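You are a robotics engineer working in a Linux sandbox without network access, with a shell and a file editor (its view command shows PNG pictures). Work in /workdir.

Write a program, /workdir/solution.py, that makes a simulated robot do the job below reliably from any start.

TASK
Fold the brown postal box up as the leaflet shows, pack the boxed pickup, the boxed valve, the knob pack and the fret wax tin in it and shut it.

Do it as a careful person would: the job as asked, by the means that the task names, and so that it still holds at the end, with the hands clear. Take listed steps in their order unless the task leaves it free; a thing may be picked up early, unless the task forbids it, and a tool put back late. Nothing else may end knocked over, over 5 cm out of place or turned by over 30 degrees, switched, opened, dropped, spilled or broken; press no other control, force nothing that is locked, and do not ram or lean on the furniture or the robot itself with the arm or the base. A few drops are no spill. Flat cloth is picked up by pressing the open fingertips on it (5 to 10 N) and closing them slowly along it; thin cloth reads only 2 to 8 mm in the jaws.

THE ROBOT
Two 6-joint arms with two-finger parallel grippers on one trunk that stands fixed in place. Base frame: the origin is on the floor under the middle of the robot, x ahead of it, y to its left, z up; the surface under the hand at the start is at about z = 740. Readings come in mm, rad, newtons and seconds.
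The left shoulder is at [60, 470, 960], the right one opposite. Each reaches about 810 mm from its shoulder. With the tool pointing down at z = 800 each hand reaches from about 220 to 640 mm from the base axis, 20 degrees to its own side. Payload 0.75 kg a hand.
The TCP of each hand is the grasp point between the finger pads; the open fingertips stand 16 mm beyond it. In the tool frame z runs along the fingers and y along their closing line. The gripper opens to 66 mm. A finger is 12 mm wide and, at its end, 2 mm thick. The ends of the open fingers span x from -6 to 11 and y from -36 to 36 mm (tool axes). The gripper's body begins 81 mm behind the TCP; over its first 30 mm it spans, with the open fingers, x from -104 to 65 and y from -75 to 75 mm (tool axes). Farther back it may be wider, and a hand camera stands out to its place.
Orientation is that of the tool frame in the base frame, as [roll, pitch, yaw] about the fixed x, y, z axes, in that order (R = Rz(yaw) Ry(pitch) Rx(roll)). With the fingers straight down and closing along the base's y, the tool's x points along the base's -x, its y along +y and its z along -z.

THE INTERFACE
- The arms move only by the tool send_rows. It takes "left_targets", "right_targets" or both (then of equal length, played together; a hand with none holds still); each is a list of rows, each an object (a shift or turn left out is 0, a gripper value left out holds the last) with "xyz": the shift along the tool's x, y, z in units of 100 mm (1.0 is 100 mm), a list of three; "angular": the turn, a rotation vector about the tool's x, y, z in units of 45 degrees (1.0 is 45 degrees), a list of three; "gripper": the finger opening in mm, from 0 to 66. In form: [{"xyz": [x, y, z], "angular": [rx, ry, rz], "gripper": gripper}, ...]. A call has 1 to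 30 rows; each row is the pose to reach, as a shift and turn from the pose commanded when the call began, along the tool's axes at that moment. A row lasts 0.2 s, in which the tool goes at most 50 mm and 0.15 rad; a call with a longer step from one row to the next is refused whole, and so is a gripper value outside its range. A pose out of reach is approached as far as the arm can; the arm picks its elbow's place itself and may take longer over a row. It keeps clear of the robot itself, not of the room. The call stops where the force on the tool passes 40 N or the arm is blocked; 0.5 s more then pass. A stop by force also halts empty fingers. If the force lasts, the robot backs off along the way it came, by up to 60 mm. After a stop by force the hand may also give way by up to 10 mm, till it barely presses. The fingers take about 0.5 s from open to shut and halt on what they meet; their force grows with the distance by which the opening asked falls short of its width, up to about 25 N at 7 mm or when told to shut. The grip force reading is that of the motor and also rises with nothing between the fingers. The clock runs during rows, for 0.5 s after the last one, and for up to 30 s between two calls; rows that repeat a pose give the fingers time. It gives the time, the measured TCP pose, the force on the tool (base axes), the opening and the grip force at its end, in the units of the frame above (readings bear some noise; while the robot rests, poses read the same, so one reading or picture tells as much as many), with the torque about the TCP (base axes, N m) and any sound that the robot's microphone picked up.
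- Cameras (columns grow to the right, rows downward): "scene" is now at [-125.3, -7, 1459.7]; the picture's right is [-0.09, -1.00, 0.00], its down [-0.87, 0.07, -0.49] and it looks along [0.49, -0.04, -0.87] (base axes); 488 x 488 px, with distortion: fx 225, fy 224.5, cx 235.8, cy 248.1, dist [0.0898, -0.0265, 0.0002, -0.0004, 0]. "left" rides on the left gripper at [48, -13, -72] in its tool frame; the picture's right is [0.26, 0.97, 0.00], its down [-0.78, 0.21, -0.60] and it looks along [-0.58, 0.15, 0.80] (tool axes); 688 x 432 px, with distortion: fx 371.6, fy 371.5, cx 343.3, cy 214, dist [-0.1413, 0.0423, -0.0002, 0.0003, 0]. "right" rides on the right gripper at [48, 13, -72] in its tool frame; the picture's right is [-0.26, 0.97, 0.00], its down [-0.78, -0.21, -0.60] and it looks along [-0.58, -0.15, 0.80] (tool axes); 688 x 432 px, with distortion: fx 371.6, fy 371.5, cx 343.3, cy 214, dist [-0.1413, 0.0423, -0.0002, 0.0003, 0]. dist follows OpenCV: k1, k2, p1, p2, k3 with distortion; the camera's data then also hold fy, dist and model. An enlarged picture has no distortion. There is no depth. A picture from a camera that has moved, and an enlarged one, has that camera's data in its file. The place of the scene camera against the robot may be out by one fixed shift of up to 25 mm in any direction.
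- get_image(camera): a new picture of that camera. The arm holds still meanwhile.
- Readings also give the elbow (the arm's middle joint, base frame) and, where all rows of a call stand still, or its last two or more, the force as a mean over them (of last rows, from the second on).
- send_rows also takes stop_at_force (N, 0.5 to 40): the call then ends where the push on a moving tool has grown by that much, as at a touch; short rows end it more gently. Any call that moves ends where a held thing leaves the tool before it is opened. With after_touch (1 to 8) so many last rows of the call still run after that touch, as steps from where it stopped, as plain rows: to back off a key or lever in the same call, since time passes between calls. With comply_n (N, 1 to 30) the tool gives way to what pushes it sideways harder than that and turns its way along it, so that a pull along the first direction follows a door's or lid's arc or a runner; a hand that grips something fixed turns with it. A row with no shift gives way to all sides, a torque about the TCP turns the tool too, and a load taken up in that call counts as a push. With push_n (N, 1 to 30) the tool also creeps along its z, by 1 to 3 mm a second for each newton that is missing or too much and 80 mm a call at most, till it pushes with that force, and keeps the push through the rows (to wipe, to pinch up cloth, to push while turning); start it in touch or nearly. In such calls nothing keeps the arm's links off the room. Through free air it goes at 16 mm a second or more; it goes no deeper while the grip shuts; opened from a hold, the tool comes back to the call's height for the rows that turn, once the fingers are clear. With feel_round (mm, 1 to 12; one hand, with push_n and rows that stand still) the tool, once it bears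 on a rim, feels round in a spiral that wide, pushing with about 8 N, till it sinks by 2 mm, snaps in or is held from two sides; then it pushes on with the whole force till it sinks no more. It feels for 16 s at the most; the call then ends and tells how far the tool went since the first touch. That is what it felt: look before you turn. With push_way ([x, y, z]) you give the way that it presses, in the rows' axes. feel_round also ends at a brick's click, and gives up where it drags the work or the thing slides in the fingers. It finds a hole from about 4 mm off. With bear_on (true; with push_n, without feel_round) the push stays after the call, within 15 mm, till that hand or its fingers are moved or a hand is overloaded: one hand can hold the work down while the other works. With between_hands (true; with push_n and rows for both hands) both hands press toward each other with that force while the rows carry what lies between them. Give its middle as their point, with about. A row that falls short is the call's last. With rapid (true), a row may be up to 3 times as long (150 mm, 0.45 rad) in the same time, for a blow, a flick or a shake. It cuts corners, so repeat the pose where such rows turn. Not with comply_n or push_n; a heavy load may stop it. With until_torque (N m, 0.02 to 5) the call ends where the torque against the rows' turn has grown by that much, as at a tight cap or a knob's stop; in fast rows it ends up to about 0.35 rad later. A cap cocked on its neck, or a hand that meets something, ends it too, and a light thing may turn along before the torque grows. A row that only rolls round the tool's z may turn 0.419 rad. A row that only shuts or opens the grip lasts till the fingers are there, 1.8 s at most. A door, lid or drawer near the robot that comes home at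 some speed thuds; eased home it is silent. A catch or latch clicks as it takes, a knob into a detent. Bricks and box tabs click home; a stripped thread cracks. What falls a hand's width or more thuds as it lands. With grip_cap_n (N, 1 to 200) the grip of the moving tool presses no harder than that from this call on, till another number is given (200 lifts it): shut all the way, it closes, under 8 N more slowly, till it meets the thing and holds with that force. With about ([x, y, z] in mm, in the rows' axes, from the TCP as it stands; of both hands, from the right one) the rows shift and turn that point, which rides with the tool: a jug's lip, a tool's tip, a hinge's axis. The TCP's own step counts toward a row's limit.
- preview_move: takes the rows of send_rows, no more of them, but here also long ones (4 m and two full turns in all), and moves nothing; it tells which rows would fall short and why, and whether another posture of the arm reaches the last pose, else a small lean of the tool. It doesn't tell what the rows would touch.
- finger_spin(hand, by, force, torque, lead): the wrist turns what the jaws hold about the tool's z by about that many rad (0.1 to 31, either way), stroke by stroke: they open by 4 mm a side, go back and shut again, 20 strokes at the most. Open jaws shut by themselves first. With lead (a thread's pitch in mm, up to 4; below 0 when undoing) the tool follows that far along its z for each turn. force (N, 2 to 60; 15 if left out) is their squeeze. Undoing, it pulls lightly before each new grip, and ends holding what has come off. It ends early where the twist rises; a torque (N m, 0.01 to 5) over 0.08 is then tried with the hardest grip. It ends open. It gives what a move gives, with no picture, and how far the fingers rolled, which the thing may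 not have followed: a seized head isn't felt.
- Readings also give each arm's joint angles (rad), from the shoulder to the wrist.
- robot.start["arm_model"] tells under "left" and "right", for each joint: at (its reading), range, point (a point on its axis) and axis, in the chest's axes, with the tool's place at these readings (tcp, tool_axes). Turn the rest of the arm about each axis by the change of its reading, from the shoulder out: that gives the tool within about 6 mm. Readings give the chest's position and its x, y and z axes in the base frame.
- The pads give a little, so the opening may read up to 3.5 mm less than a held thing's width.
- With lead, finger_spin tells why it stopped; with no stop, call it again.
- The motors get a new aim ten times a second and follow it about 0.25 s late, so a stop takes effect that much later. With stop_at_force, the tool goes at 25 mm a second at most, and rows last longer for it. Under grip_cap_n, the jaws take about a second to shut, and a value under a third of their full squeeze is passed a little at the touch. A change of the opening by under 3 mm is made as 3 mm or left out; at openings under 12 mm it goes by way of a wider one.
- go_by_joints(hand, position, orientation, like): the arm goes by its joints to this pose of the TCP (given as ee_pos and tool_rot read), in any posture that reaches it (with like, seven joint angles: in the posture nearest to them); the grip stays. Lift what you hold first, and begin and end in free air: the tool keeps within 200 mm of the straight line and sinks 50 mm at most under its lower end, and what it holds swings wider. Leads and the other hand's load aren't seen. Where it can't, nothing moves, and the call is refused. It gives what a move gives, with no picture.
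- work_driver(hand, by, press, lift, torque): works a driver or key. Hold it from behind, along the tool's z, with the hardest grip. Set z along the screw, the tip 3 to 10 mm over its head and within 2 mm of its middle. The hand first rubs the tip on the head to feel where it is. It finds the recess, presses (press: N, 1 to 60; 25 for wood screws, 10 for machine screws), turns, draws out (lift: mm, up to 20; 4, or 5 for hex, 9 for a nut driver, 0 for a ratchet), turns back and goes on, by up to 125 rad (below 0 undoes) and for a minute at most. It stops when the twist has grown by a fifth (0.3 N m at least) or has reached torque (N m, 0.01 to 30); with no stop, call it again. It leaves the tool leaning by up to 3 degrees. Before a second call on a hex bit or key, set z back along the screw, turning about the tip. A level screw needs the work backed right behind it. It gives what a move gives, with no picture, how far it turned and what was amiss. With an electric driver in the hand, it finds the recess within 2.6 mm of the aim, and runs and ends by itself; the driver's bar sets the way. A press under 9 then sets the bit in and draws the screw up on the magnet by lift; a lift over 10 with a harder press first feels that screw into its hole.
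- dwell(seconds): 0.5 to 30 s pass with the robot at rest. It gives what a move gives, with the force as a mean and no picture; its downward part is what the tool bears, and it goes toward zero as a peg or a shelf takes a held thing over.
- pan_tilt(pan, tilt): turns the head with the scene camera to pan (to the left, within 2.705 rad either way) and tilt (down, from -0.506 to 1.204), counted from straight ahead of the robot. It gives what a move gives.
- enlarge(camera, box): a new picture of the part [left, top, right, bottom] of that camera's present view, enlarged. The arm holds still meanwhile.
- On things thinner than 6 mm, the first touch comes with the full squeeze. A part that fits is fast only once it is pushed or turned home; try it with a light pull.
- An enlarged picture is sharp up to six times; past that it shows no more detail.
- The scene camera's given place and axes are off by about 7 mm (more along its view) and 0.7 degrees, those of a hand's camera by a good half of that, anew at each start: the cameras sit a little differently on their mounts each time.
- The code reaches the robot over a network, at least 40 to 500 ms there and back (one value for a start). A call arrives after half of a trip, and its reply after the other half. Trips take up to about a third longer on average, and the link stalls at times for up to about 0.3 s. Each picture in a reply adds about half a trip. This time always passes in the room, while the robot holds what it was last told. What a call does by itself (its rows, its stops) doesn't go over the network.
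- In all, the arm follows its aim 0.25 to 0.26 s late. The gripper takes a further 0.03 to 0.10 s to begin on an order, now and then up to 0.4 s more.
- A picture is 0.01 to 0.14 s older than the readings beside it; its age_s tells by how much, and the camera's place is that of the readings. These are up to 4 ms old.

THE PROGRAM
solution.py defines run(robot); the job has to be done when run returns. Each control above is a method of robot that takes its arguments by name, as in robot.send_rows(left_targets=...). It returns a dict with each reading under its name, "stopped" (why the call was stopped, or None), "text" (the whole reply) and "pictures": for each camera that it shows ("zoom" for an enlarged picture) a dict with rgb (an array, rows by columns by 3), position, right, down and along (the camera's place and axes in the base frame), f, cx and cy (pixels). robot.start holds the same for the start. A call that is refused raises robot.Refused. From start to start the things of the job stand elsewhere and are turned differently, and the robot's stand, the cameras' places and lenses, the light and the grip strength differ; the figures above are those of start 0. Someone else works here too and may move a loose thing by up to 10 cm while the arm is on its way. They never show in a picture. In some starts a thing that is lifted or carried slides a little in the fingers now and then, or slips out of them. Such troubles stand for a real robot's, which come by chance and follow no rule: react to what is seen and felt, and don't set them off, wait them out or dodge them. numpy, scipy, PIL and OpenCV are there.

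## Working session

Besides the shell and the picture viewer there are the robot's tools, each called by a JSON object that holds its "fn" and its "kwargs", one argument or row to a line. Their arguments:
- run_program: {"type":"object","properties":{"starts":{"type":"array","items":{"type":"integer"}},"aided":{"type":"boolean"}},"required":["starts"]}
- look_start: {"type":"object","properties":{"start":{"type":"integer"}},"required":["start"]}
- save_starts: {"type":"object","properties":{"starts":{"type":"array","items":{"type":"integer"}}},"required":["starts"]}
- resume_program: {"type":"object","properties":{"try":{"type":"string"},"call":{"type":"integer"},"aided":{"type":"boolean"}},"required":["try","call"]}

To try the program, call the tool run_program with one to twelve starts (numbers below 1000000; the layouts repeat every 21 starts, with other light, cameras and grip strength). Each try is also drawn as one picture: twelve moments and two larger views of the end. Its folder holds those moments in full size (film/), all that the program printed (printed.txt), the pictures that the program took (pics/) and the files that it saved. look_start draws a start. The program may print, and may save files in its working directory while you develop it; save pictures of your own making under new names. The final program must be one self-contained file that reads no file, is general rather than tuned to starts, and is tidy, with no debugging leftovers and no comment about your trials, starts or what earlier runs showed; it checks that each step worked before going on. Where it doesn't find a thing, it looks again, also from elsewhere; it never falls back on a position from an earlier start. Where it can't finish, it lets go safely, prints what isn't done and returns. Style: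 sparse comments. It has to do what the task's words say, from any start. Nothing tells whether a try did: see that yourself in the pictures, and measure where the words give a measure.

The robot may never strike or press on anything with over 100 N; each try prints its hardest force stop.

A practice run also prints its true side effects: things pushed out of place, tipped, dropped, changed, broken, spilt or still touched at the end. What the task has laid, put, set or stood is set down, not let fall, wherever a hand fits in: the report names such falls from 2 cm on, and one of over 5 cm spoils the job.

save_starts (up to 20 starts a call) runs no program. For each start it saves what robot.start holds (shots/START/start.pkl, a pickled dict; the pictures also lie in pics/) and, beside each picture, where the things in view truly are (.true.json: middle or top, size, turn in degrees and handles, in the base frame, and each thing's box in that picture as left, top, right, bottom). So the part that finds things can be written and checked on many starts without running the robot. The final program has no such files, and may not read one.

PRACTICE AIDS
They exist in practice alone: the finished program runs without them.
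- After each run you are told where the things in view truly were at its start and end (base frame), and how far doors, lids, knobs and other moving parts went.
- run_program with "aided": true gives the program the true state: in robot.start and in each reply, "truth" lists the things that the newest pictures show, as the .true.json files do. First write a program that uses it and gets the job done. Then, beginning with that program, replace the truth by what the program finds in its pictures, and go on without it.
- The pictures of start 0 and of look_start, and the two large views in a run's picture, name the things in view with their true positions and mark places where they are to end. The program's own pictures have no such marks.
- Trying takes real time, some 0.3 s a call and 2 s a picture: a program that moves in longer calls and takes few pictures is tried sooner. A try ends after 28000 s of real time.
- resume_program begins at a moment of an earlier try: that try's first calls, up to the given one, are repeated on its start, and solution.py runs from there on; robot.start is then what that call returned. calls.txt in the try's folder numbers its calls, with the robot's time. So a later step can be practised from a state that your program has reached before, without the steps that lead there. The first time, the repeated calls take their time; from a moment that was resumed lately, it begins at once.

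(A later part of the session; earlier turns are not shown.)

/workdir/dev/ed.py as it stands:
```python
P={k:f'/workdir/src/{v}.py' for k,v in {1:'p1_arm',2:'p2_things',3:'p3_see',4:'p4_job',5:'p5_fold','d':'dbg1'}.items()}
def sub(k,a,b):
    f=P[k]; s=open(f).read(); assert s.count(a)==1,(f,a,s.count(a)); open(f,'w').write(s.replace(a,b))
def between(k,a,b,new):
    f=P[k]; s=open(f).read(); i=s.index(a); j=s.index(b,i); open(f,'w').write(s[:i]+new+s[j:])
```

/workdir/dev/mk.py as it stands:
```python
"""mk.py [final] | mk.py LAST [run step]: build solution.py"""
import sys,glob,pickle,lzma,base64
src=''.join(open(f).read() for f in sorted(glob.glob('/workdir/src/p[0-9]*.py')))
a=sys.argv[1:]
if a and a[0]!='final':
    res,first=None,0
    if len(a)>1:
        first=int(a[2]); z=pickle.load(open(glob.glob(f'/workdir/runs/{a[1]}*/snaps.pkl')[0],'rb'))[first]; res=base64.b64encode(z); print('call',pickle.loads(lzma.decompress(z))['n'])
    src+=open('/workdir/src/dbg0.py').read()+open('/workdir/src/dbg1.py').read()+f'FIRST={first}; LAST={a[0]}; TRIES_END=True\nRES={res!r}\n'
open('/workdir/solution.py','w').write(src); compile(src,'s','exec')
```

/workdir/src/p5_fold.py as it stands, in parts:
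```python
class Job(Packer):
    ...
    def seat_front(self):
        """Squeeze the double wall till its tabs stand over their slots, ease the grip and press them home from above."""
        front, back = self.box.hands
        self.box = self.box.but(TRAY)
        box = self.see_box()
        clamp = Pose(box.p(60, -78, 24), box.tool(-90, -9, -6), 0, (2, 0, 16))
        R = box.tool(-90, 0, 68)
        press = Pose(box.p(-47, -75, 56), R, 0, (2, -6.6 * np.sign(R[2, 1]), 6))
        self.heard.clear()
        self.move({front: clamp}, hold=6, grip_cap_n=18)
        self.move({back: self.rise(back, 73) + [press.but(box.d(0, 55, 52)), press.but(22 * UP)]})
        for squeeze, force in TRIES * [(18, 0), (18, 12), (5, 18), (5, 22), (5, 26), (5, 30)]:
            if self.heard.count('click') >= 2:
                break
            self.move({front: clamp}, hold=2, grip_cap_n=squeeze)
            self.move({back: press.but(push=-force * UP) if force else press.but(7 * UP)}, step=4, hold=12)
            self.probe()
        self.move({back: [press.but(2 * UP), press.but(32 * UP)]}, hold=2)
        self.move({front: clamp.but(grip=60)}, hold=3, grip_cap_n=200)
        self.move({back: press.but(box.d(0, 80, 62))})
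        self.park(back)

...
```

{"fn": "resume_program", "kwargs": {
  "try": "043_start29",
  "call": 259,
  "aided": true
}}

```text
start 29: the program ran to its end; ended at 841 s after 114 calls; force stops 0; side effects: spares box is still touched; picture: runs/045_start29/film.png
truly, at the start (base frame, mm): brown postal box middle [381.0, -117.0, 741.0], turned 23.0 degrees; boxed pickup middle [345.0, -386.0, 752.0], turned -25.0 degrees; brown postal box inside top [381.0, -116.0, 743.0], turned 23.0 degrees; boxed valve middle [643.0, -365.0, 753.0], turned 38.0 degrees; knob pack middle [697.0, 225.0, 751.0], turned 97.0 degrees; fret wax tin middle [391.0, 326.0, 750.0], turned -159.0 degrees; brown postal box lid middle [297.0, 77.0, 741.0], turned to -0.0 degrees (shut 90.0, open 0.0); brown postal box right lid wing middle [399.0, 124.0, 741.0], turned to 0.0 degrees (shut 90.0, open 0.0); brown postal box back wall middle [338.0, -18.0, 741.0], turned to -0.0 degrees (shut 90.0, open 0.0); brown postal box right back ear middle [451.0, 30.0, 741.0], turned to 0.0 degrees (shut 90.0, open 0.0); brown postal box lid flap middle [258.0, 167.0, 741.0], turned to 0.0 degrees (shut 90.0, open 0.0); brown postal box left lid wing middle [193.0, 35.0, 741.0], turned to 0.0 degrees (shut 90.0, open 0.0); brown postal box left back ear middle [226.0, -67.0, 741.0], turned to 0.0 degrees (shut 90.0, open 0.0); brown postal box left front ear middle [311.0, -265.0, 741.0], turned to -0.0 degrees (shut 90.0, open 0.0); brown postal box right side middle [494.0, -68.0, 741.0], turned to 0.0 degrees (shut 90.0, open 0.0); brown postal box front wall middle [424.0, -216.0, 741.0], turned to -0.0 degrees (shut 90.0, open 0.0)
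truly, at the end (base frame, mm): brown postal box middle [412.0, -37.0, 741.0], turned -1.0 degrees; boxed pickup middle [345.0, -386.0, 752.0], turned -25.0 degrees; brown postal box inside top [412.0, -35.0, 743.0], turned -1.0 degrees; boxed valve middle [643.0, -365.0, 753.0], turned 38.0 degrees; knob pack middle [697.0, 225.0, 751.0], turned 97.0 degrees; fret wax tin middle [382.0, 431.0, 750.0], turned 171.0 degrees; brown postal box inner wall middle [411.0, -111.0, 770.0], turned to 100.5 degrees (shut 90.0, open 0.0); brown postal box front wall middle [411.0, -119.0, 768.0], turned to 89.6 degrees (shut 90.0, open 0.0); brown postal box wall top middle [411.0, -115.0, 795.0], turned to 78.6 degrees (shut 90.0, open 0.0); brown postal box right front ear middle [479.0, -116.0, 769.0], turned to 89.6 degrees (shut 90.0, open 0.0); brown postal box right side middle [509.0, -38.0, 768.0], turned to 88.7 degrees (shut 90.0, open 0.0); brown postal box left front ear middle [344.0, -114.0, 768.0], turned to 89.6 degrees (shut 90.0, open 0.0); brown postal box left side middle [315.0, -35.0, 768.0], turned to 89.8 degrees (shut 90.0, open 0.0); brown postal box right back ear middle [481.0, 41.0, 769.0], turned to 88.0 degrees (shut 90.0, open 0.0); brown postal box left back ear middle [346.0, 44.0, 768.0], turned to 87.4 degrees (shut 90.0, open 0.0); brown postal box back wall middle [414.0, 71.0, 742.0], turned to 1.0 degrees (shut 90.0, open 0.0)
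truly, parts that move: brown postal box lid turns from 90 (shut) to 0 (open) degrees: -0 at the start, -0.2 to 16.4 on the way, -0 at the end; brown postal box right lid wing turns from 90 (shut) to 0 (open) degrees: 0 at the start, -0.2 to 144.6 on the way, 91.9 at the end; brown postal box back wall turns from 90 (shut) to 0 (open) degrees: -0 at the start, -2 to 90.5 on the way, 1 at the end; brown postal box right back ear turns from 90 (shut) to 0 (open) degrees: 0 at the start, -27.6 to 152.5 on the way, 88 at the end; brown postal box lid flap turns from 90 (shut) to 0 (open) degrees: 0 at the start, -23.2 to 131.2 on the way, 77.9 at the end; brown postal box left lid wing turns from 90 (shut) to 0 (open) degrees: 0 at the start, 0 to 143.5 on the way, 85.6 at the end; brown postal box left back ear turns from 90 (shut) to 0 (open) degrees: 0 at the start, -41.7 to 152.7 on the way, 87.4 at the end; brown postal box left front ear turns from 90 (shut) to 0 (open) degrees: -0 at the start, -41.7 to 156.2 on the way, 89.6 at the end
```

View /workdir/runs/045_start29/film.png

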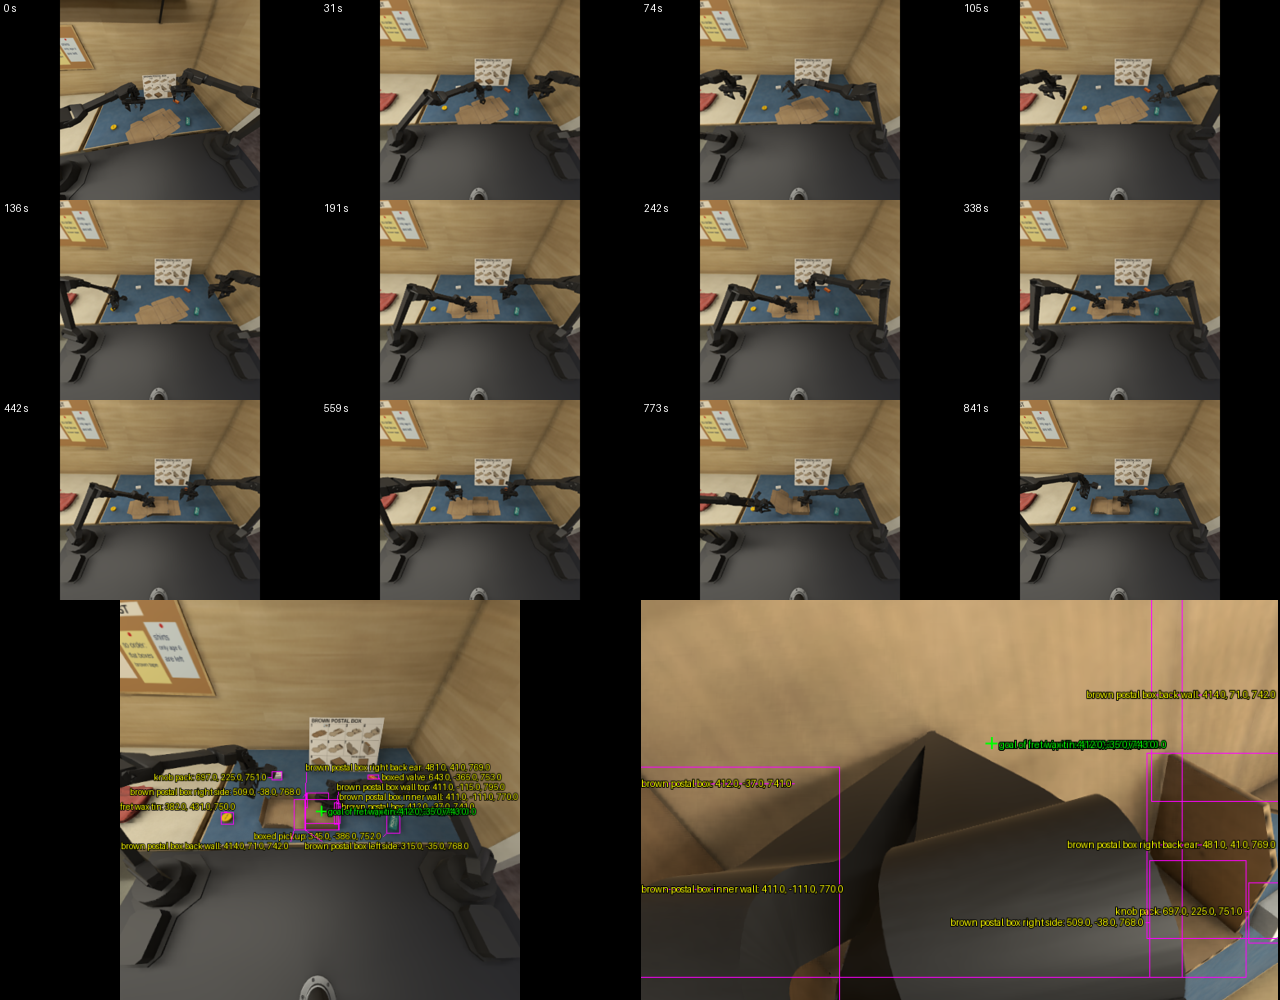

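```bash
cd /workdir/runs; cut -c1-190 045_start29/log.txt | grep -E 'SEE|roll_front|seat_front|PROBE|HEARD|STOP|FAIL|see_front|STEP|fold_flap|raise_back' | grep -vE 'reach|park|pin:' | sed -E 's/<fold_front:[0-9]+//; s/<logged:[0-9]+//; s/e[+-]+=[^ ]* //g'
```

```text
259 ==== STEP 9 roll the front wall over t=551 cpu=1
276 SEE scoop:1103<crease_inner_wall:1189 [404.6 -33.1] -0.1 err[0.2 6. ] 1.0 s+=79(87) s-=104(90) inner=14(11) | top=4
290 SEE inspect:790<see_front:1183 [405.1 -33. ] -0.1 err[0.5 6.3] 1.0 s+=79(87) s-=104(90) inner=59(63) front=32 top=11(8) 
293   m roll_front:1239 r [ 60. -86.  51.] e[ 2.  -2.1 -0.5] g44.0/45 F[-8. -6.  4.]
294   m roll_front:1241 r [ 60. -48.  63.] e[ 0.5 -0.9 -0.5] g44.0/43 F[-6. -5.  3.]
295   m roll_front:1241 r [ 60. -70.  23.] e[ 3.2  1.8 10.8] g14.8/13 F[ 2. -2. 14.]
296 SEE seat_front:1249 [405.6 -32.8] 0.2 err[0.4 6.2] 0.8 s+=90(88) s-=90 inner=90(127) front=90 top=90(34) 
297   m seat_front:1254 r [ 60. -78.  24.] e[-0.5  1.3  7.6] g11.2/0 F[-1. -2. 15.]
298   m seat_front:1255 l [-47. -75.  78.] e[-0.3 -0.3 -4.3] g0.0/0 F[-4.  7.  3.]
299   m seat_front:1259 r [ 60. -78.  24.] e[0.6 1.8 6.9] g10.0/0 F[-9. -7. 10.]
300   m seat_front:1260 l [-47. -75.  63.] e[-0.4 -1.1 -3.7] g0.0/0 F[-4.  5.  4.]
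301 PROBE seat_front:1261 front=90.5 top=56.3 inner=121.2 s-=89.9 s+=88.2 [(20.0, 0.0), (14.8, 9.2)]
302   m seat_front:1259 r [ 60. -78.  24.] e[2.2 1.5 6.9] g9.2/0 F[-1. -1. 12.]
303   m seat_front:1260 l [-47. -75.  56.] e[-0.8 -2.3  1. ] g0.0/0 F[-3.  3. 16.]
304 PROBE seat_front:1261 front=90.5 top=60.3 inner=119.2 s-=89.9 s+=88.2 [(19.3, 0.0), (15.4, 8.4)]
305   m seat_front:1259 r [ 60. -78.  24.] e[2.8 0.7 6. ] g8.8/0 F[-7. -6.  9.]
306 HEARD ['heard: click, click'] move:255<seat_front:1260
306   m seat_front:1260 l [-47. -75.  56.] e[-0.7 -2.7 -1.6] g0.0/0 F[-0. -1. 20.]
307 PROBE seat_front:1261 front=89.6 top=80.2 inner=100.2 s-=89.9 s+=88.7 [(20.0, 0.0), (5.7, 9.6)]
308   m seat_front:1262 l [-47. -75.  88.] e[-1.1 -0.3 -2.6] g0.0/0 F[ 5. -7. -6.]
309   m seat_front:1263 r [ 60. -78.  24.] e[ 2.4 -0.8 -1. ] g59.6/60 F[3. 1. 2.]
310   m seat_front:1264 l [-47.   5. 118.] e[-0.4 -2.3 -3.9] g0.0/0 F[ 6. -6. -4.]
316 SEE inspect:790<see_front:1183 [409.7 -31.3] 0.7 err[0.4 6.5] 0.9 s+=90 s-=90 inner=90(100) front=89 top=87(79) 
316 ==== STEP 10 raise the back wall t=671 cpu=4
322 SEE clear_way:1040<raise_back:1285 [409.9 -31.7] 0.7 err[0.6 6. ] 0.9  
322 FIND clear_way:1041<raise_back:1285 boxed pickup [ 352.7 -377.8] 154 true [ 345. -386.  752.] 155
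322 FIND clear_way:1041<raise_back:1285 boxed valve [ 651.5 -355.1] 38 true [ 643. -365.  753.] 38
322 FIND clear_way:1041<raise_back:1285 knob pack [694.7 235.4] 103 true [697. 225. 751.] 97
322 FIND clear_way:1041<raise_back:1285 fret wax tin [376.9 437. ] 0 true [382. 431. 750.] 171
334   m scoop:1094<raise_back:1289 l [  0. 332.   0.] e[-1.  -1.1 -0.2] g61.2/60 F[-4. 12. 10.] r [ -1. -11.   3.] e[ 0.1  2.4 -0.9] g0.0/0 F[-4. -9. 18.]
335   m scoop:1097<raise_back:1289 l [  0. 314.  35.] e[ 1.   1.3 -0.6] g61.6/60 F[-4. 13.  2.]
336   m scoop:1100<raise_back:1289 l [  0. 341.   7.] e[-1.3 -0.5 -0.7] g59.6/60 F[ 1. -1.  3.] r [ -1. -11.   3.] e[ 0.8  2.4 -0.2] g0.0/0 F[-3. -6. 13.]
337 SEE scoop:1103<raise_back:1289 [410.9 -31.1] 0.5 err[0.8 6.2] 1.0 flap=30(22) 
340   m raise_back:1299 l [ -0. 320.   2.] e[ 2.3 -1.3  1.5] g59.6/60 F[-3.  2.  3.]
344   m raise_back:1304 l [ -0. 244. 144.] e[-1.3 -0.  -2.6] g59.6/60 F[ 6. -3. -1.]
346 SEE see_lid:1280<raise_back:1306 [411.  -31.3] 0.3 err[0.6 5.5] 0.8 flap=25(23) back=41 lid=4 
346 ==== STEP 11 fold a wing in t=734 cpu=6
354 SEE see_lid:1280<fold_wing:1331 [410.8 -29.6] 0.4 err[0.4 6.2] 0.9 flap=-0(-4) back=42 lid=3 w+=87 
354 ==== STEP 12 fold a wing in t=768 cpu=6
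362 SEE see_lid:1280<fold_wing:1331 [412.6 -31. ] 0.2 err[0.6 5.6] 1.0 flap=-1 back=40(42) lid=4 w+=87 w-=87 
362 ==== STEP 13 fold the flap in t=804 cpu=7
363   m fold_flap:1344 l [-15. 287. 193.] e[ 0.2 -0.7  1.1] g50.0/50 F[-6.  0. -0.]
364   m fold_flap:1345 l [-15. 258. 167.] e[-0.3  0.   0.1] g50.0/50 F[1. 0. 3.]
365   m fold_flap:1346 l [-15. 258. 167.] e[ 0.4 -0.8 -0.9] g2.0/0 F[1. 4. 6.]
366   m fold_flap:1348 l [-15. 264.  29.] e[ 1.7  0.8 -0.5] g2.0/0 F[-7.  9.  4.]
368   m fold_flap:1351 l [-15. 303. 110.] e[-0.4 -0.  -1.7] g24.0/24 F[-1. -0. -5.]
372 SEE inspect:790<fold_flap:1352 [413. -30.] -0.0 err[0.8 6.6] 0.8 flap=79 back=0 lid=0 w+=87 w-=87 
```

```bash
cd /workdir/dev; python3 - <<'EOF'
from ed import *
sub(5,"            self.probe()\n","")
EOF
python3 mk.py 3 043_start27 2
```

```text
call 73
```

{"fn": "resume_program", "kwargs": {
  "try": "043_start27",
  "call": 73,
  "aided": true
}}

```text
start 27: the program ran to its end; ended at 314 s after 85 calls; force stops 0; side effects: spares box is still touched; picture: runs/046_start27/film.png
truly, at the start (base frame, mm): brown postal box middle [435.0, 65.0, 741.0], turned 156.0 degrees; boxed pickup middle [389.0, -360.0, 752.0], turned -29.0 degrees; brown postal box inside top [434.0, 64.0, 743.0], turned 156.0 degrees; boxed valve middle [619.0, -367.0, 753.0], turned -23.0 degrees; knob pack middle [534.0, 439.0, 751.0], turned -97.0 degrees; fret wax tin middle [316.0, 314.0, 750.0], turned 108.0 degrees; brown postal box lid middle [350.0, -129.0, 741.0], turned to 0.0 degrees (shut 90.0, open 0.0); brown postal box right lid wing middle [246.0, -87.0, 741.0], turned to 0.0 degrees (shut 90.0, open 0.0); brown postal box lid flap middle [311.0, -219.0, 741.0], turned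 to 0.0 degrees (shut 90.0, open 0.0); brown postal box back wall middle [391.0, -34.0, 741.0], turned to -0.0 degrees (shut 90.0, open 0.0); brown postal box left lid wing middle [452.0, -177.0, 741.0], turned to 0.0 degrees (shut 90.0, open 0.0); brown postal box right back ear middle [279.0, 16.0, 741.0], turned to 0.0 degrees (shut 90.0, open 0.0); brown postal box left back ear middle [504.0, -83.0, 741.0], turned to 0.0 degrees (shut 90.0, open 0.0); brown postal box right front ear middle [365.0, 213.0, 741.0], turned to -0.0 degrees (shut 90.0, open 0.0); brown postal box right side middle [322.0, 114.0, 741.0], turned to 0.0 degrees (shut 90.0, open 0.0); brown postal box front wall middle [478.0, 164.0, 741.0], turned to -0.0 degrees (shut 90.0, open 0.0)
truly, at the end (base frame, mm): brown postal box middle [418.0, 36.0, 741.0], turned 179.0 degrees; boxed pickup middle [370.0, -451.0, 752.0], turned 0.0 degrees; brown postal box inside top [418.0, 34.0, 743.0], turned 179.0 degrees; boxed valve middle [619.0, -367.0, 753.0], turned -23.0 degrees; knob pack middle [534.0, 439.0, 751.0], turned -97.0 degrees; fret wax tin middle [316.0, 314.0, 750.0], turned 108.0 degrees; brown postal box left back ear middle [519.0, -73.0, 768.0], turned to -8.4 degrees (shut 90.0, open 0.0); brown postal box left side middle [517.0, 34.0, 768.0], turned to 85.5 degrees (shut 90.0, open 0.0); brown postal box back wall middle [417.0, -72.0, 741.0], turned to 0.1 degrees (shut 90.0, open 0.0); brown postal box left lid wing middle [528.0, -180.0, 742.0], turned to 0.7 degrees (shut 90.0, open 0.0); brown postal box lid middle [415.0, -175.0, 742.0], turned to -0.1 degrees (shut 90.0, open 0.0); brown postal box front wall middle [419.0, 144.0, 742.0], turned to 0.1 degrees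 (shut 90.0, open 0.0); brown postal box right side middle [321.0, 37.0, 768.0], turned to 89.0 degrees (shut 90.0, open 0.0); brown postal box left front ear middle [522.0, 142.0, 768.0], turned to -8.4 degrees (shut 90.0, open 0.0); brown postal box right front ear middle [313.0, 143.0, 768.0], turned to -19.4 degrees (shut 90.0, open 0.0); brown postal box right back ear middle [310.0, -69.0, 768.0], turned to -19.4 degrees (shut 90.0, open 0.0)
truly, parts that move: brown postal box lid turns from 90 (shut) to 0 (open) degrees: 0 at the start, -0.2 to 0 on the way, -0.1 at the end; brown postal box right lid wing turns from 90 (shut) to 0 (open) degrees: 0 at the start, 0 to 0.4 on the way, 0.4 at the end; brown postal box lid flap turns from 90 (shut) to 0 (open) degrees: 0 at the start, 0 to 0.6 on the way, 0.5 at the end; brown postal box back wall turns from 90 (shut) to 0 (open) degrees: -0 at the start, -0 to 0.2 on the way, 0.1 at the end; brown postal box left lid wing turns from 90 (shut) to 0 (open) degrees: 0 at the start, 0 to 0.8 on the way, 0.7 at the end; brown postal box right back ear turns from 90 (shut) to 0 (open) degrees: 0 at the start, -39.4 to 0.1 on the way, -19.4 at the end; brown postal box left back ear turns from 90 (shut) to 0 (open) degrees: 0 at the start, -22.5 to 0.2 on the way, -8.4 at the end; brown postal box right front ear turns from 90 (shut) to 0 (open) degrees: -0 at the start, -39.5 to -0 on the way, -19.4 at the end
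```

```bash
cd /workdir/runs; grep -E 'SEE|m drag:8(49|5[0-9])' 046_start27/log.txt | sed -E 's/<square_up:[0-9]+//; s/g0.0\/0//g' | cut -c1-160
```

```text
76 SEE square_up:823<pin:799 [437.5  64.3] 156.5 err[ 2.9 -0.9] 0.1  
82 SEE clear_way:1040 [437.5  64.3] 156.5 err[ 2.9 -0.9] 0.1  
84 SEE drag:848 [437.5  64.2] 156.5 err[ 2.9 -1. ] 0.0  
85   m drag:849 l [-31. -20.  13.] e[-0.3  0.4 -1.6]  F[-7. -2.  3.] r [ 41. 160.  13.] e[ 1.9 -0.4  0.9]  F[-4.  5.  3.]
86   m drag:850 l [-31. -20.   3.] e[ 2.2  0.5 -0.5]  F[ 3. -0.  9.] r [ 41. 160.   3.] e[ 1.9 -1.8  0.1]  F[-1.  2.  9.]
87   m drag:859 l [-42.  36.   3.] e[ 1.1 -3.3 -0.9]  F[-3. -8. 12.] r [ 95. 172.   3.] e[-2.4  0.6 -0.5]  F[-11.   7.  14.]
88 SEE drag:861 [427.5  34.8] 170.8 err[ 3.3 -0.9] 0.0  
89   m drag:859 l [-56.  10.   3.] e[ 2.7 -3.1 -0.9]  F[ -1. -10.  13.] r [ 69. 158.   3.] e[ 1.1  1.4 -0.5]  F[-12.   7.  14.]
90 SEE drag:861 [420.9  27.8] 176.9 err[ 3.3 -0.8] 0.0  
91   m drag:859 l [-57.  -1.   3.] e[-3.4  0.3  0. ]  F[6. 2. 0.] r [ 60. 154.   3.] e[-0.3  1.6 -0.6]  F[-10.   9.  13.]
92 SEE drag:861 [418.   28.8] 178.5 err[ 3.2 -0.8] 0.0  
100 SEE square_up:823<pin:799 [418.   29.3] 178.6 err[ 3.2 -1.1] -0.0  
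103 SEE pin:803<fold_side:1109 [417.9  29.2] 178.6 err[ 3.2 -1. ] -0.1  
106 SEE pin:807<fold_side:1109 [418.8  30.3] 178.6 err[ 3.2 -1. ] 0.1  
112 SEE scoop:1103<fold_side:1112 [417.4  32.4] 179.6 err[ 3.1 -1. ] -0.0 s+=16 
126 SEE inspect:790<fold_side:1132 [415.9  35. ] 180.9 err[ 3.3 -0.8] -0.0 s+=86 | e+-=-8 e++=-8
131 SEE square_up:823<pin:799 [415.1  34.8] 181.0 err[ 3.2 -0.9] 0.1 s+=86 | e+-=-8 e++=-8
134 SEE pin:803<fold_side:1109 [415.3  34.8] 180.9 err[ 3.1 -0.9] 0.1 s+=86 | e+-=-8 e++=-8
137 SEE pin:807<fold_side:1109 [415.2  35.2] 181.0 err[ 3.  -1.2] 0.1 s+=86 | e+-=-8 e++=-8
143 SEE scoop:1103<fold_side:1112 [415.   35.4] 180.9 err[ 3.2 -1.1] 0.0 s+=86 s-=11(13) | e+-=-8 e++=-8
157 SEE inspect:790<fold_side:1132 [421.3  34.7] 179.3 err[ 3.3 -1. ] 0.1 s+=86 s-=89 | e+-=-8 e++=-8 e--=-19 e-+=-19
```

```bash
cd /workdir/dev; python3 mk.py 18
```

```text
(no output)
```

{"fn": "run_program", "kwargs": {
  "starts": [22,23,25,26,33,36],
  "aided": true
}}

```text
start 22: the program ran to its end; ended at 1220 s after 495 calls; force stops 0; side effects: none; picture: runs/047_start22/film.png
truly, at the start (base frame, mm): brown postal box middle [459.0, -112.0, 741.0], turned 1.0 degrees; boxed pickup middle [280.0, -342.0, 752.0], turned 104.0 degrees; brown postal box inside top [459.0, -110.0, 743.0], turned 1.0 degrees; boxed valve middle [332.0, -440.0, 753.0], turned 163.0 degrees; knob pack middle [362.0, 341.0, 751.0], turned -65.0 degrees; fret wax tin middle [546.0, 321.0, 750.0], turned -108.0 degrees; brown postal box wall top middle [462.0, -250.0, 741.0], turned to -0.0 degrees (shut 90.0, open 0.0); brown postal box front wall middle [462.0, -220.0, 741.0], turned to -0.0 degrees (shut 90.0, open 0.0); brown postal box inner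 wall middle [463.0, -279.0, 741.0], turned to -0.0 degrees (shut 90.0, open 0.0); brown postal box left front ear middle [339.0, -222.0, 741.0], turned to -0.0 degrees (shut 90.0, open 0.0); brown postal box right front ear middle [585.0, -217.0, 741.0], turned to -0.0 degrees (shut 90.0, open 0.0); brown postal box left side middle [336.0, -114.0, 741.0], turned to 0.0 degrees (shut 90.0, open 0.0); brown postal box right side middle [582.0, -109.0, 741.0], turned to 0.0 degrees (shut 90.0, open 0.0); brown postal box left back ear middle [334.0, -7.0, 741.0], turned to 0.0 degrees (shut 90.0, open 0.0); brown postal box back wall middle [457.0, -3.0, 741.0], turned to -0.0 degrees (shut 90.0, open 0.0); brown postal box left lid wing middle [342.0, 100.0, 741.0], turned to 0.0 degrees (shut 90.0, open 0.0)
truly, at the end (base frame, mm): brown postal box middle [406.0, -29.0, 741.0], turned 0.0 degrees; fret wax tin middle [362.0, -55.0, 753.0], turned -167.0 degrees; brown postal box wall top middle [406.0, -107.0, 795.0], turned to 78.7 degrees (shut 90.0, open 0.0); brown postal box front wall middle [406.0, -110.0, 768.0], turned to 89.6 degrees (shut 90.0, open 0.0); brown postal box inner wall middle [406.0, -103.0, 770.0], turned to 100.4 degrees (shut 90.0, open 0.0); brown postal box lid flap middle [406.0, -99.0, 766.0], turned to 85.3 degrees (shut 90.0, open 0.0); brown postal box left back ear middle [338.0, 50.0, 768.0], turned to 89.5 degrees (shut 90.0, open 0.0); brown postal box back wall middle [406.0, 54.0, 768.0], turned to 88.0 degrees (shut 90.0, open 0.0)
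truly, parts that move: brown postal box wall top turns from 90 (shut) to 0 (open) degrees: -0 at the start, -0 to 80.9 on the way, 78.7 at the end; brown postal box front wall turns from 90 (shut) to 0 (open) degrees: -0 at the start, -0.1 to 90.5 on the way, 89.6 at the end; brown postal box inner wall turns from 90 (shut) to 0 (open) degrees: -0 at the start, -0 to 129.8 on the way, 100.4 at the end; brown postal box left front ear turns from 90 (shut) to 0 (open) degrees: -0 at the start, -46.4 to 156.7 on the way, 89.6 at the end; brown postal box right front ear turns from 90 (shut) to 0 (open) degrees: -0 at the start, -28.1 to 156 on the way, 89.6 at the end; brown postal box left side turns from 90 (shut) to 0 (open) degrees: 0 at the start, 0 to 151.4 on the way, 89.7 at the end; brown postal box right side turns from 90 (shut) to 0 (open) degrees: 0 at the start, 0 to 147 on the way, 89.7 at the end; brown postal box left back ear turns from 90 (shut) to 0 (open) degrees: 0 at the start, -46.4 to 153.2 on the way, 89.5 at the end
ALL DONE

start 23: the program ran to its end; ended at 1741 s after 631 calls; force stops 0; side effects: none; picture: runs/047_start23/film.png
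truly, at the start (base frame, mm): brown postal box middle [418.0, -69.0, 741.0], turned 20.0 degrees; boxed pickup middle [309.0, -349.0, 752.0], turned -135.0 degrees; brown postal box inside top [417.0, -67.0, 743.0], turned 20.0 degrees; boxed valve middle [529.0, -338.0, 753.0], turned 143.0 degrees; knob pack middle [399.0, 326.0, 751.0], turned -20.0 degrees; fret wax tin middle [600.0, 150.0, 750.0], turned 102.0 degrees; brown postal box lid middle [345.0, 130.0, 741.0], turned to -0.0 degrees (shut 90.0, open 0.0); brown postal box left lid wing middle [239.0, 95.0, 741.0], turned to 0.0 degrees (shut 90.0, open 0.0); brown postal box back wall middle [381.0, 33.0, 741.0], turned to -0.0 degrees (shut 90.0, open 0.0); brown postal box lid flap middle [312.0, 223.0, 741.0], turned to 0.0 degrees (shut 90.0, open 0.0); brown postal box right lid wing middle [450.0, 172.0, 741.0], turned to 0.0 degrees (shut 90.0, open 0.0); brown postal box left front ear middle [339.0, -212.0, 741.0], turned to -0.0 degrees (shut 90.0, open 0.0); brown postal box left back ear middle [265.0, -10.0, 741.0], turned to 0.0 degrees (shut 90.0, open 0.0); brown postal box right back ear middle [496.0, 75.0, 741.0], turned to 0.0 degrees (shut 90.0, open 0.0); brown postal box front wall middle [455.0, -170.0, 741.0], turned to -0.0 degrees (shut 90.0, open 0.0); brown postal box wall top middle [465.0, -198.0, 741.0], turned to -0.0 degrees (shut 90.0, open 0.0)
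truly, at the end (base frame, mm): brown postal box middle [400.0, -32.0, 741.0], turned 0.0 degrees; fret wax tin middle [355.0, -57.0, 753.0], turned 13.0 degrees; brown postal box wall top middle [400.0, -111.0, 795.0], turned to 78.9 degrees (shut 90.0, open 0.0); brown postal box front wall middle [400.0, -114.0, 768.0], turned to 89.6 degrees (shut 90.0, open 0.0); brown postal box inner wall middle [400.0, -107.0, 770.0], turned to 100.2 degrees (shut 90.0, open 0.0); brown postal box lid flap middle [400.0, -102.0, 766.0], turned to 85.1 degrees (shut 90.0, open 0.0); brown postal box left back ear middle [332.0, 46.0, 768.0], turned to 89.5 degrees (shut 90.0, open 0.0); brown postal box back wall middle [400.0, 51.0, 768.0], turned to 87.8 degrees (shut 90.0, open 0.0)
truly, parts that move: brown postal box lid turns from 90 (shut) to 0 (open) degrees: -0 at the start, -3.6 to 94.7 on the way, 94.7 at the end; brown postal box left lid wing turns from 90 (shut) to 0 (open) degrees: 0 at the start, 0 to 143.7 on the way, 88.1 at the end; brown postal box back wall turns from 90 (shut) to 0 (open) degrees: -0 at the start, -1.6 to 90.5 on the way, 87.8 at the end; brown postal box lid flap turns from 90 (shut) to 0 (open) degrees: 0 at the start, -23.9 to 131.8 on the way, 85.1 at the end; brown postal box right lid wing turns from 90 (shut) to 0 (open) degrees: 0 at the start, 0 to 145.3 on the way, 88.1 at the end; brown postal box left front ear turns from 90 (shut) to 0 (open) degrees: -0 at the start, -48.2 to 156 on the way, 89.6 at the end; brown postal box left back ear turns from 90 (shut) to 0 (open) degrees: 0 at the start, -48.1 to 152.9 on the way, 89.5 at the end; brown postal box right back ear turns from 90 (shut) to 0 (open) degrees: 0 at the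 start, -27.3 to 152.6 on the way, 90.8 at the end
fold an ear in: an ear stands at 71 degrees
fold an ear in: an ear stands at 71 degrees
ALL DONE

start 25: the program ran to its end; ended at 965 s after 419 calls; force stops 0; side effects: none; picture: runs/047_start25/film.png
truly, at the start (base frame, mm): brown postal box middle [432.0, -72.0, 741.0], turned -7.0 degrees; boxed pickup middle [406.0, -391.0, 752.0], turned 162.0 degrees; brown postal box inside top [432.0, -71.0, 743.0], turned -7.0 degrees; boxed valve middle [554.0, -317.0, 753.0], turned 7.0 degrees; knob pack middle [558.0, 336.0, 751.0], turned 116.0 degrees; fret wax tin middle [275.0, 217.0, 750.0], turned -134.0 degrees; brown postal box left lid wing middle [347.0, 155.0, 741.0], turned to 0.0 degrees (shut 90.0, open 0.0); brown postal box left back ear middle [323.0, 50.0, 741.0], turned to 0.0 degrees (shut 90.0, open 0.0); brown postal box lid middle [458.0, 137.0, 741.0], turned to 0.0 degrees (shut 90.0, open 0.0); brown postal box back wall middle [445.0, 35.0, 741.0], turned to -0.0 degrees (shut 90.0, open 0.0); brown postal box inner wall middle [411.0, -239.0, 741.0], turned to -0.0 degrees (shut 90.0, open 0.0); brown postal box wall top middle [415.0, -209.0, 741.0], turned to -0.0 degrees (shut 90.0, open 0.0); brown postal box left front ear middle [297.0, -164.0, 741.0], turned to -0.0 degrees (shut 90.0, open 0.0); brown postal box front wall middle [419.0, -180.0, 741.0], turned to -0.0 degrees (shut 90.0, open 0.0); brown postal box left side middle [310.0, -57.0, 741.0], turned to 0.0 degrees (shut 90.0, open 0.0); brown postal box lid flap middle [470.0, 235.0, 741.0], turned to 0.0 degrees (shut 90.0, open 0.0)
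truly, at the end (base frame, mm): brown postal box middle [415.0, -31.0, 741.0], turned 0.0 degrees; boxed pickup middle [406.0, -391.0, 752.0], turned 162.0 degrees; brown postal box inside top [415.0, -29.0, 743.0], turned 0.0 degrees; boxed valve middle [554.0, -317.0, 753.0], turned 7.0 degrees; knob pack middle [558.0, 336.0, 751.0], turned 116.0 degrees; fret wax tin middle [363.0, 436.0, 750.0], turned -74.0 degrees; brown postal box right back ear middle [519.0, 76.0, 768.0], turned to -12.3 degrees (shut 90.0, open 0.0); brown postal box right side middle [513.0, -31.0, 768.0], turned to 86.7 degrees (shut 90.0, open 0.0); brown postal box back wall middle [415.0, 77.0, 742.0], turned to 0.0 degrees (shut 90.0, open 0.0); brown postal box lid middle [414.0, 180.0, 742.0], turned to -0.0 degrees (shut 90.0, open 0.0); brown postal box right lid wing middle [527.0, 184.0, 742.0], turned to 0.1 degrees (shut 90.0, open 0.0); brown postal box left back ear middle [301.0, 70.0, 769.0], turned to -40.0 degrees (shut 90.0, open 0.0); brown postal box left side middle [320.0, -31.0, 768.0], turned to 94.7 degrees (shut 90.0, open 0.0); brown postal box right front ear middle [519.0, -137.0, 768.0], turned to -12.3 degrees (shut 90.0, open 0.0); brown postal box front wall middle [415.0, -139.0, 742.0], turned to 0.1 degrees (shut 90.0, open 0.0); brown postal box left front ear middle [302.0, -132.0, 769.0], turned to -40.0 degrees (shut 90.0, open 0.0)
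truly, parts that move: brown postal box left lid wing turns from 90 (shut) to 0 (open) degrees: 0 at the start, 0 to 0.4 on the way, 0.2 at the end; brown postal box left back ear turns from 90 (shut) to 0 (open) degrees: 0 at the start, -71.1 to 0.1 on the way, -40 at the end; brown postal box lid turns from 90 (shut) to 0 (open) degrees: 0 at the start, -0.2 to 0 on the way, -0 at the end; brown postal box back wall turns from 90 (shut) to 0 (open) degrees: -0 at the start, -0 to 0.2 on the way, 0 at the end; brown postal box inner wall turns from 90 (shut) to 0 (open) degrees: -0 at the start, -0.1 to -0 on the way, -0.1 at the end; brown postal box wall top turns from 90 (shut) to 0 (open) degrees: -0 at the start, -0.1 to -0 on the way, -0.1 at the end; brown postal box left front ear turns from 90 (shut) to 0 (open) degrees: -0 at the start, -71.1 to -0 on the way, -40 at the end; brown postal box front wall turns from 90 (shut) to 0 (open) degrees: -0 at the start, -0 to 0.6 on the way, 0.1 at the end
fold a side up: a side stands at 71 degrees
fold a side up: a side stands at 73 degrees
fold a side up: a side stands at 73 degrees
fold a side up: a side stands at 73 degrees
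GAVE UP at 3 fold a side up

start 26: the program ran to its end; ended at 780 s after 369 calls; force stops 0; side effects: none; picture: runs/047_start26/film.png
truly, at the start (base frame, mm): brown postal box middle [444.0, -43.0, 741.0], turned 29.0 degrees; boxed pickup middle [383.0, -380.0, 752.0], turned -9.0 degrees; brown postal box inside top [443.0, -42.0, 743.0], turned 29.0 degrees; boxed valve middle [557.0, -446.0, 753.0], turned -97.0 degrees; knob pack middle [526.0, 279.0, 751.0], turned -14.0 degrees; fret wax tin middle [525.0, 382.0, 750.0], turned 53.0 degrees; brown postal box lid middle [340.0, 141.0, 741.0], turned to -0.0 degrees (shut 90.0, open 0.0); brown postal box right lid wing middle [437.0, 199.0, 741.0], turned to 0.0 degrees (shut 90.0, open 0.0); brown postal box lid flap middle [292.0, 226.0, 741.0], turned to 0.0 degrees (shut 90.0, open 0.0); brown postal box back wall middle [391.0, 51.0, 741.0], turned to -0.0 degrees (shut 90.0, open 0.0); brown postal box right back ear middle [499.0, 111.0, 741.0], turned to 0.0 degrees (shut 90.0, open 0.0); brown postal box left lid wing middle [241.0, 88.0, 741.0], turned to 0.0 degrees (shut 90.0, open 0.0); brown postal box left front ear middle [390.0, -197.0, 741.0], turned to -0.0 degrees (shut 90.0, open 0.0); brown postal box inner wall middle [527.0, -189.0, 741.0], turned to -0.0 degrees (shut 90.0, open 0.0); brown postal box left back ear middle [284.0, -10.0, 741.0], turned to 0.0 degrees (shut 90.0, open 0.0); brown postal box wall top middle [512.0, -164.0, 741.0], turned to -0.0 degrees (shut 90.0, open 0.0)
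truly, at the end (base frame, mm): brown postal box middle [414.0, -27.0, 741.0], turned 3.0 degrees; boxed pickup middle [383.0, -380.0, 752.0], turned -9.0 degrees; brown postal box inside top [413.0, -26.0, 743.0], turned 3.0 degrees; knob pack middle [581.0, 316.0, 751.0], turned -29.0 degrees; fret wax tin middle [525.0, 382.0, 750.0], turned 53.0 degrees; brown postal box right back ear middle [513.0, 84.0, 768.0], turned to -11.3 degrees (shut 90.0, open 0.0); brown postal box left side middle [301.0, -33.0, 763.0], turned to 52.4 degrees (shut 90.0, open 0.0); brown postal box right side middle [512.0, -23.0, 768.0], turned to 86.4 degrees (shut 90.0, open 0.0); brown postal box back wall middle [409.0, 81.0, 741.0], turned to 0.0 degrees (shut 90.0, open 0.0); brown postal box left front ear middle [306.0, -140.0, 763.0], turned to -0.0 degrees (shut 90.0, open 0.0); brown postal box left back ear middle [296.0, 75.0, 763.0], turned to 0.0 degrees (shut 90.0, open 0.0); brown postal box right lid wing middle [516.0, 192.0, 742.0], turned to 0.2 degrees (shut 90.0, open 0.0); brown postal box lid middle [404.0, 184.0, 741.0], turned to -0.0 degrees (shut 90.0, open 0.0); brown postal box front wall middle [418.0, -136.0, 742.0], turned to 0.1 degrees (shut 90.0, open 0.0); brown postal box wall top middle [420.0, -165.0, 742.0], turned to -0.0 degrees (shut 90.0, open 0.0); brown postal box left lid wing middle [292.0, 182.0, 742.0], turned to 0.2 degrees (shut 90.0, open 0.0)
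truly, parts that move: brown postal box lid turns from 90 (shut) to 0 (open) degrees: -0 at the start, -0.2 to 0.1 on the way, -0 at the end; brown postal box right lid wing turns from 90 (shut) to 0 (open) degrees: 0 at the start, 0 to 0.4 on the way, 0.2 at the end; brown postal box lid flap turns from 90 (shut) to 0 (open) degrees: 0 at the start, 0 to 0.1 on the way, 0 at the end; brown postal box back wall turns from 90 (shut) to 0 (open) degrees: -0 at the start, -0 to 0.2 on the way, 0 at the end; brown postal box right back ear turns from 90 (shut) to 0 (open) degrees: 0 at the start, -27.9 to 0.1 on the way, -11.3 at the end; brown postal box left lid wing turns from 90 (shut) to 0 (open) degrees: 0 at the start, 0 to 0.3 on the way, 0.2 at the end; brown postal box left front ear turns from 90 (shut) to 0 (open) degrees: -0 at the start, -0 to -0 on the way, -0 at the end; brown postal box inner wall turns from 90 (shut) to 0 (open) degrees: -0 at the start, -0 to -0 on the way, -0 at the end
fold a side up: the edge slips off the finger
fold a side up: the edge slips off the finger
fold a side up: the edge slips off the finger
fold a side up: the edge slips off the finger
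GAVE UP at 3 fold a side up

start 33: the program ran to its end; ended at 798 s after 369 calls; force stops 0; side effects: none; picture: runs/047_start33/film.png
truly, at the start (base frame, mm): brown postal box middle [447.0, -55.0, 741.0], turned -2.0 degrees; boxed pickup middle [345.0, -297.0, 752.0], turned 110.0 degrees; brown postal box inside top [447.0, -53.0, 743.0], turned -2.0 degrees; boxed valve middle [567.0, -454.0, 753.0], turned -95.0 degrees; knob pack middle [717.0, 265.0, 751.0], turned -80.0 degrees; fret wax tin middle [537.0, 440.0, 750.0], turned 95.0 degrees; brown postal box left lid wing middle [341.0, 163.0, 741.0], turned to 0.0 degrees (shut 90.0, open 0.0); brown postal box left front ear middle [320.0, -159.0, 741.0], turned to -0.0 degrees (shut 90.0, open 0.0); brown postal box lid middle [453.0, 156.0, 741.0], turned to 0.0 degrees (shut 90.0, open 0.0); brown postal box left side middle [324.0, -51.0, 741.0], turned to 0.0 degrees (shut 90.0, open 0.0); brown postal box lid flap middle [456.0, 255.0, 741.0], turned to 0.0 degrees (shut 90.0, open 0.0); brown postal box left back ear middle [327.0, 56.0, 741.0], turned to 0.0 degrees (shut 90.0, open 0.0); brown postal box front wall middle [443.0, -163.0, 741.0], turned to -0.0 degrees (shut 90.0, open 0.0); brown postal box back wall middle [450.0, 53.0, 741.0], turned to -0.0 degrees (shut 90.0, open 0.0); brown postal box wall top middle [442.0, -193.0, 741.0], turned to -0.0 degrees (shut 90.0, open 0.0); brown postal box inner wall middle [441.0, -222.0, 741.0], turned to -0.0 degrees (shut 90.0, open 0.0)
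truly, at the end (base frame, mm): brown postal box middle [409.0, -29.0, 741.0], turned 1.0 degrees; boxed pickup middle [355.0, -378.0, 752.0], turned 0.0 degrees; brown postal box inside top [409.0, -28.0, 743.0], turned 1.0 degrees; boxed valve middle [567.0, -454.0, 753.0], turned -95.0 degrees; knob pack middle [717.0, 265.0, 751.0], turned -80.0 degrees; fret wax tin middle [537.0, 440.0, 750.0], turned 95.0 degrees; brown postal box right back ear middle [511.0, 79.0, 768.0], turned to -7.2 degrees (shut 90.0, open 0.0); brown postal box left side middle [297.0, -31.0, 763.0], turned to 54.2 degrees (shut 90.0, open 0.0); brown postal box right side middle [508.0, -29.0, 768.0], turned to 84.8 degrees (shut 90.0, open 0.0); brown postal box back wall middle [408.0, 79.0, 742.0], turned to 0.0 degrees (shut 90.0, open 0.0); brown postal box left front ear middle [298.0, -138.0, 763.0], turned to -0.0 degrees (shut 90.0, open 0.0); brown postal box left back ear middle [297.0, 77.0, 763.0], turned to 0.0 degrees (shut 90.0, open 0.0); brown postal box right lid wing middle [520.0, 186.0, 742.0], turned to 0.2 degrees (shut 90.0, open 0.0); brown postal box lid middle [408.0, 182.0, 742.0], turned to -0.0 degrees (shut 90.0, open 0.0); brown postal box front wall middle [410.0, -138.0, 742.0], turned to 0.1 degrees (shut 90.0, open 0.0); brown postal box right front ear middle [513.0, -136.0, 768.0], turned to -7.2 degrees (shut 90.0, open 0.0)
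truly, parts that move: brown postal box left lid wing turns from 90 (shut) to 0 (open) degrees: 0 at the start, 0 to 0.3 on the way, 0.3 at the end; brown postal box left front ear turns from 90 (shut) to 0 (open) degrees: -0 at the start, -0 to -0 on the way, -0 at the end; brown postal box lid turns from 90 (shut) to 0 (open) degrees: 0 at the start, -0.3 to 0 on the way, -0 at the end; brown postal box left side turns from 90 (shut) to 0 (open) degrees: 0 at the start, -0.1 to 94.4 on the way, 54.2 at the end; brown postal box lid flap turns from 90 (shut) to 0 (open) degrees: 0 at the start, 0 to 0.3 on the way, 0.3 at the end; brown postal box left back ear turns from 90 (shut) to 0 (open) degrees: 0 at the start, 0 to 0.1 on the way, 0 at the end; brown postal box front wall turns from 90 (shut) to 0 (open) degrees: -0 at the start, -0 to 0.2 on the way, 0.1 at the end; brown postal box back wall turns from 90 (shut) to 0 (open) degrees: -0 at the start, -0 to 0.3 on the way, 0 at the end
fold a side up: the edge slips off the finger
fold a side up: the edge slips off the finger
fold a side up: the edge slips off the finger
fold a side up: the edge slips off the finger
GAVE UP at 3 fold a side up

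start 36: the program ran to its end; ended at 1096 s after 496 calls; force stops 0; side effects: none; picture: runs/047_start36/film.png
truly, at the start (base frame, mm): brown postal box middle [448.0, 39.0, 741.0], turned -175.0 degrees; boxed pickup middle [542.0, -387.0, 752.0], turned 44.0 degrees; brown postal box inside top [448.0, 38.0, 743.0], turned -175.0 degrees; boxed valve middle [279.0, -230.0, 753.0], turned -77.0 degrees; knob pack middle [672.0, 283.0, 751.0], turned 171.0 degrees; fret wax tin middle [341.0, 379.0, 750.0], turned -171.0 degrees; brown postal box right lid wing middle [353.0, -184.0, 741.0], turned to 0.0 degrees (shut 90.0, open 0.0); brown postal box lid middle [465.0, -171.0, 741.0], turned to 0.0 degrees (shut 90.0, open 0.0); brown postal box right back ear middle [334.0, -78.0, 741.0], turned to 0.0 degrees (shut 90.0, open 0.0); brown postal box lid flap middle [472.0, -270.0, 741.0], turned to 0.0 degrees (shut 90.0, open 0.0); brown postal box back wall middle [456.0, -69.0, 741.0], turned to -0.0 degrees (shut 90.0, open 0.0); brown postal box left lid wing middle [577.0, -166.0, 741.0], turned to 0.0 degrees (shut 90.0, open 0.0); brown postal box right front ear middle [317.0, 137.0, 741.0], turned to -0.0 degrees (shut 90.0, open 0.0); brown postal box right side middle [325.0, 29.0, 741.0], turned to 0.0 degrees (shut 90.0, open 0.0); brown postal box left back ear middle [579.0, -58.0, 741.0], turned to 0.0 degrees (shut 90.0, open 0.0); brown postal box wall top middle [437.0, 177.0, 741.0], turned to -0.0 degrees (shut 90.0, open 0.0)
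truly, at the end (base frame, mm): brown postal box middle [410.0, 32.0, 741.0], turned -179.0 degrees; fret wax tin middle [453.0, -10.0, 753.0], turned -47.0 degrees; brown postal box wall top middle [409.0, 110.0, 795.0], turned to 78.4 degrees (shut 90.0, open 0.0); brown postal box front wall middle [409.0, 114.0, 768.0], turned to 89.6 degrees (shut 90.0, open 0.0); brown postal box inner wall middle [409.0, 106.0, 770.0], turned to 100.7 degrees (shut 90.0, open 0.0); brown postal box lid flap middle [409.0, 102.0, 766.0], turned to 85.1 degrees (shut 90.0, open 0.0); brown postal box back wall middle [411.0, -51.0, 768.0], turned to 87.8 degrees (shut 90.0, open 0.0)
truly, parts that move: brown postal box right lid wing turns from 90 (shut) to 0 (open) degrees: 0 at the start, 0 to 143.3 on the way, 88.1 at the end; brown postal box lid turns from 90 (shut) to 0 (open) degrees: 0 at the start, -3.4 to 94.7 on the way, 94.7 at the end; brown postal box right back ear turns from 90 (shut) to 0 (open) degrees: 0 at the start, -35.4 to 154 on the way, 89.7 at the end; brown postal box lid flap turns from 90 (shut) to 0 (open) degrees: 0 at the start, -23.1 to 131.3 on the way, 85.1 at the end; brown postal box back wall turns from 90 (shut) to 0 (open) degrees: -0 at the start, -1.9 to 90.5 on the way, 87.8 at the end; brown postal box left lid wing turns from 90 (shut) to 0 (open) degrees: 0 at the start, -0.1 to 145 on the way, 88.1 at the end; brown postal box right front ear turns from 90 (shut) to 0 (open) degrees: -0 at the start, -35.4 to 156.3 on the way, 89.6 at the end; brown postal box right side turns from 90 (shut) to 0 (open) degrees: 0 at the start, 0 to 148.5 on the way, 88.8 at the end
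ALL DONE
```

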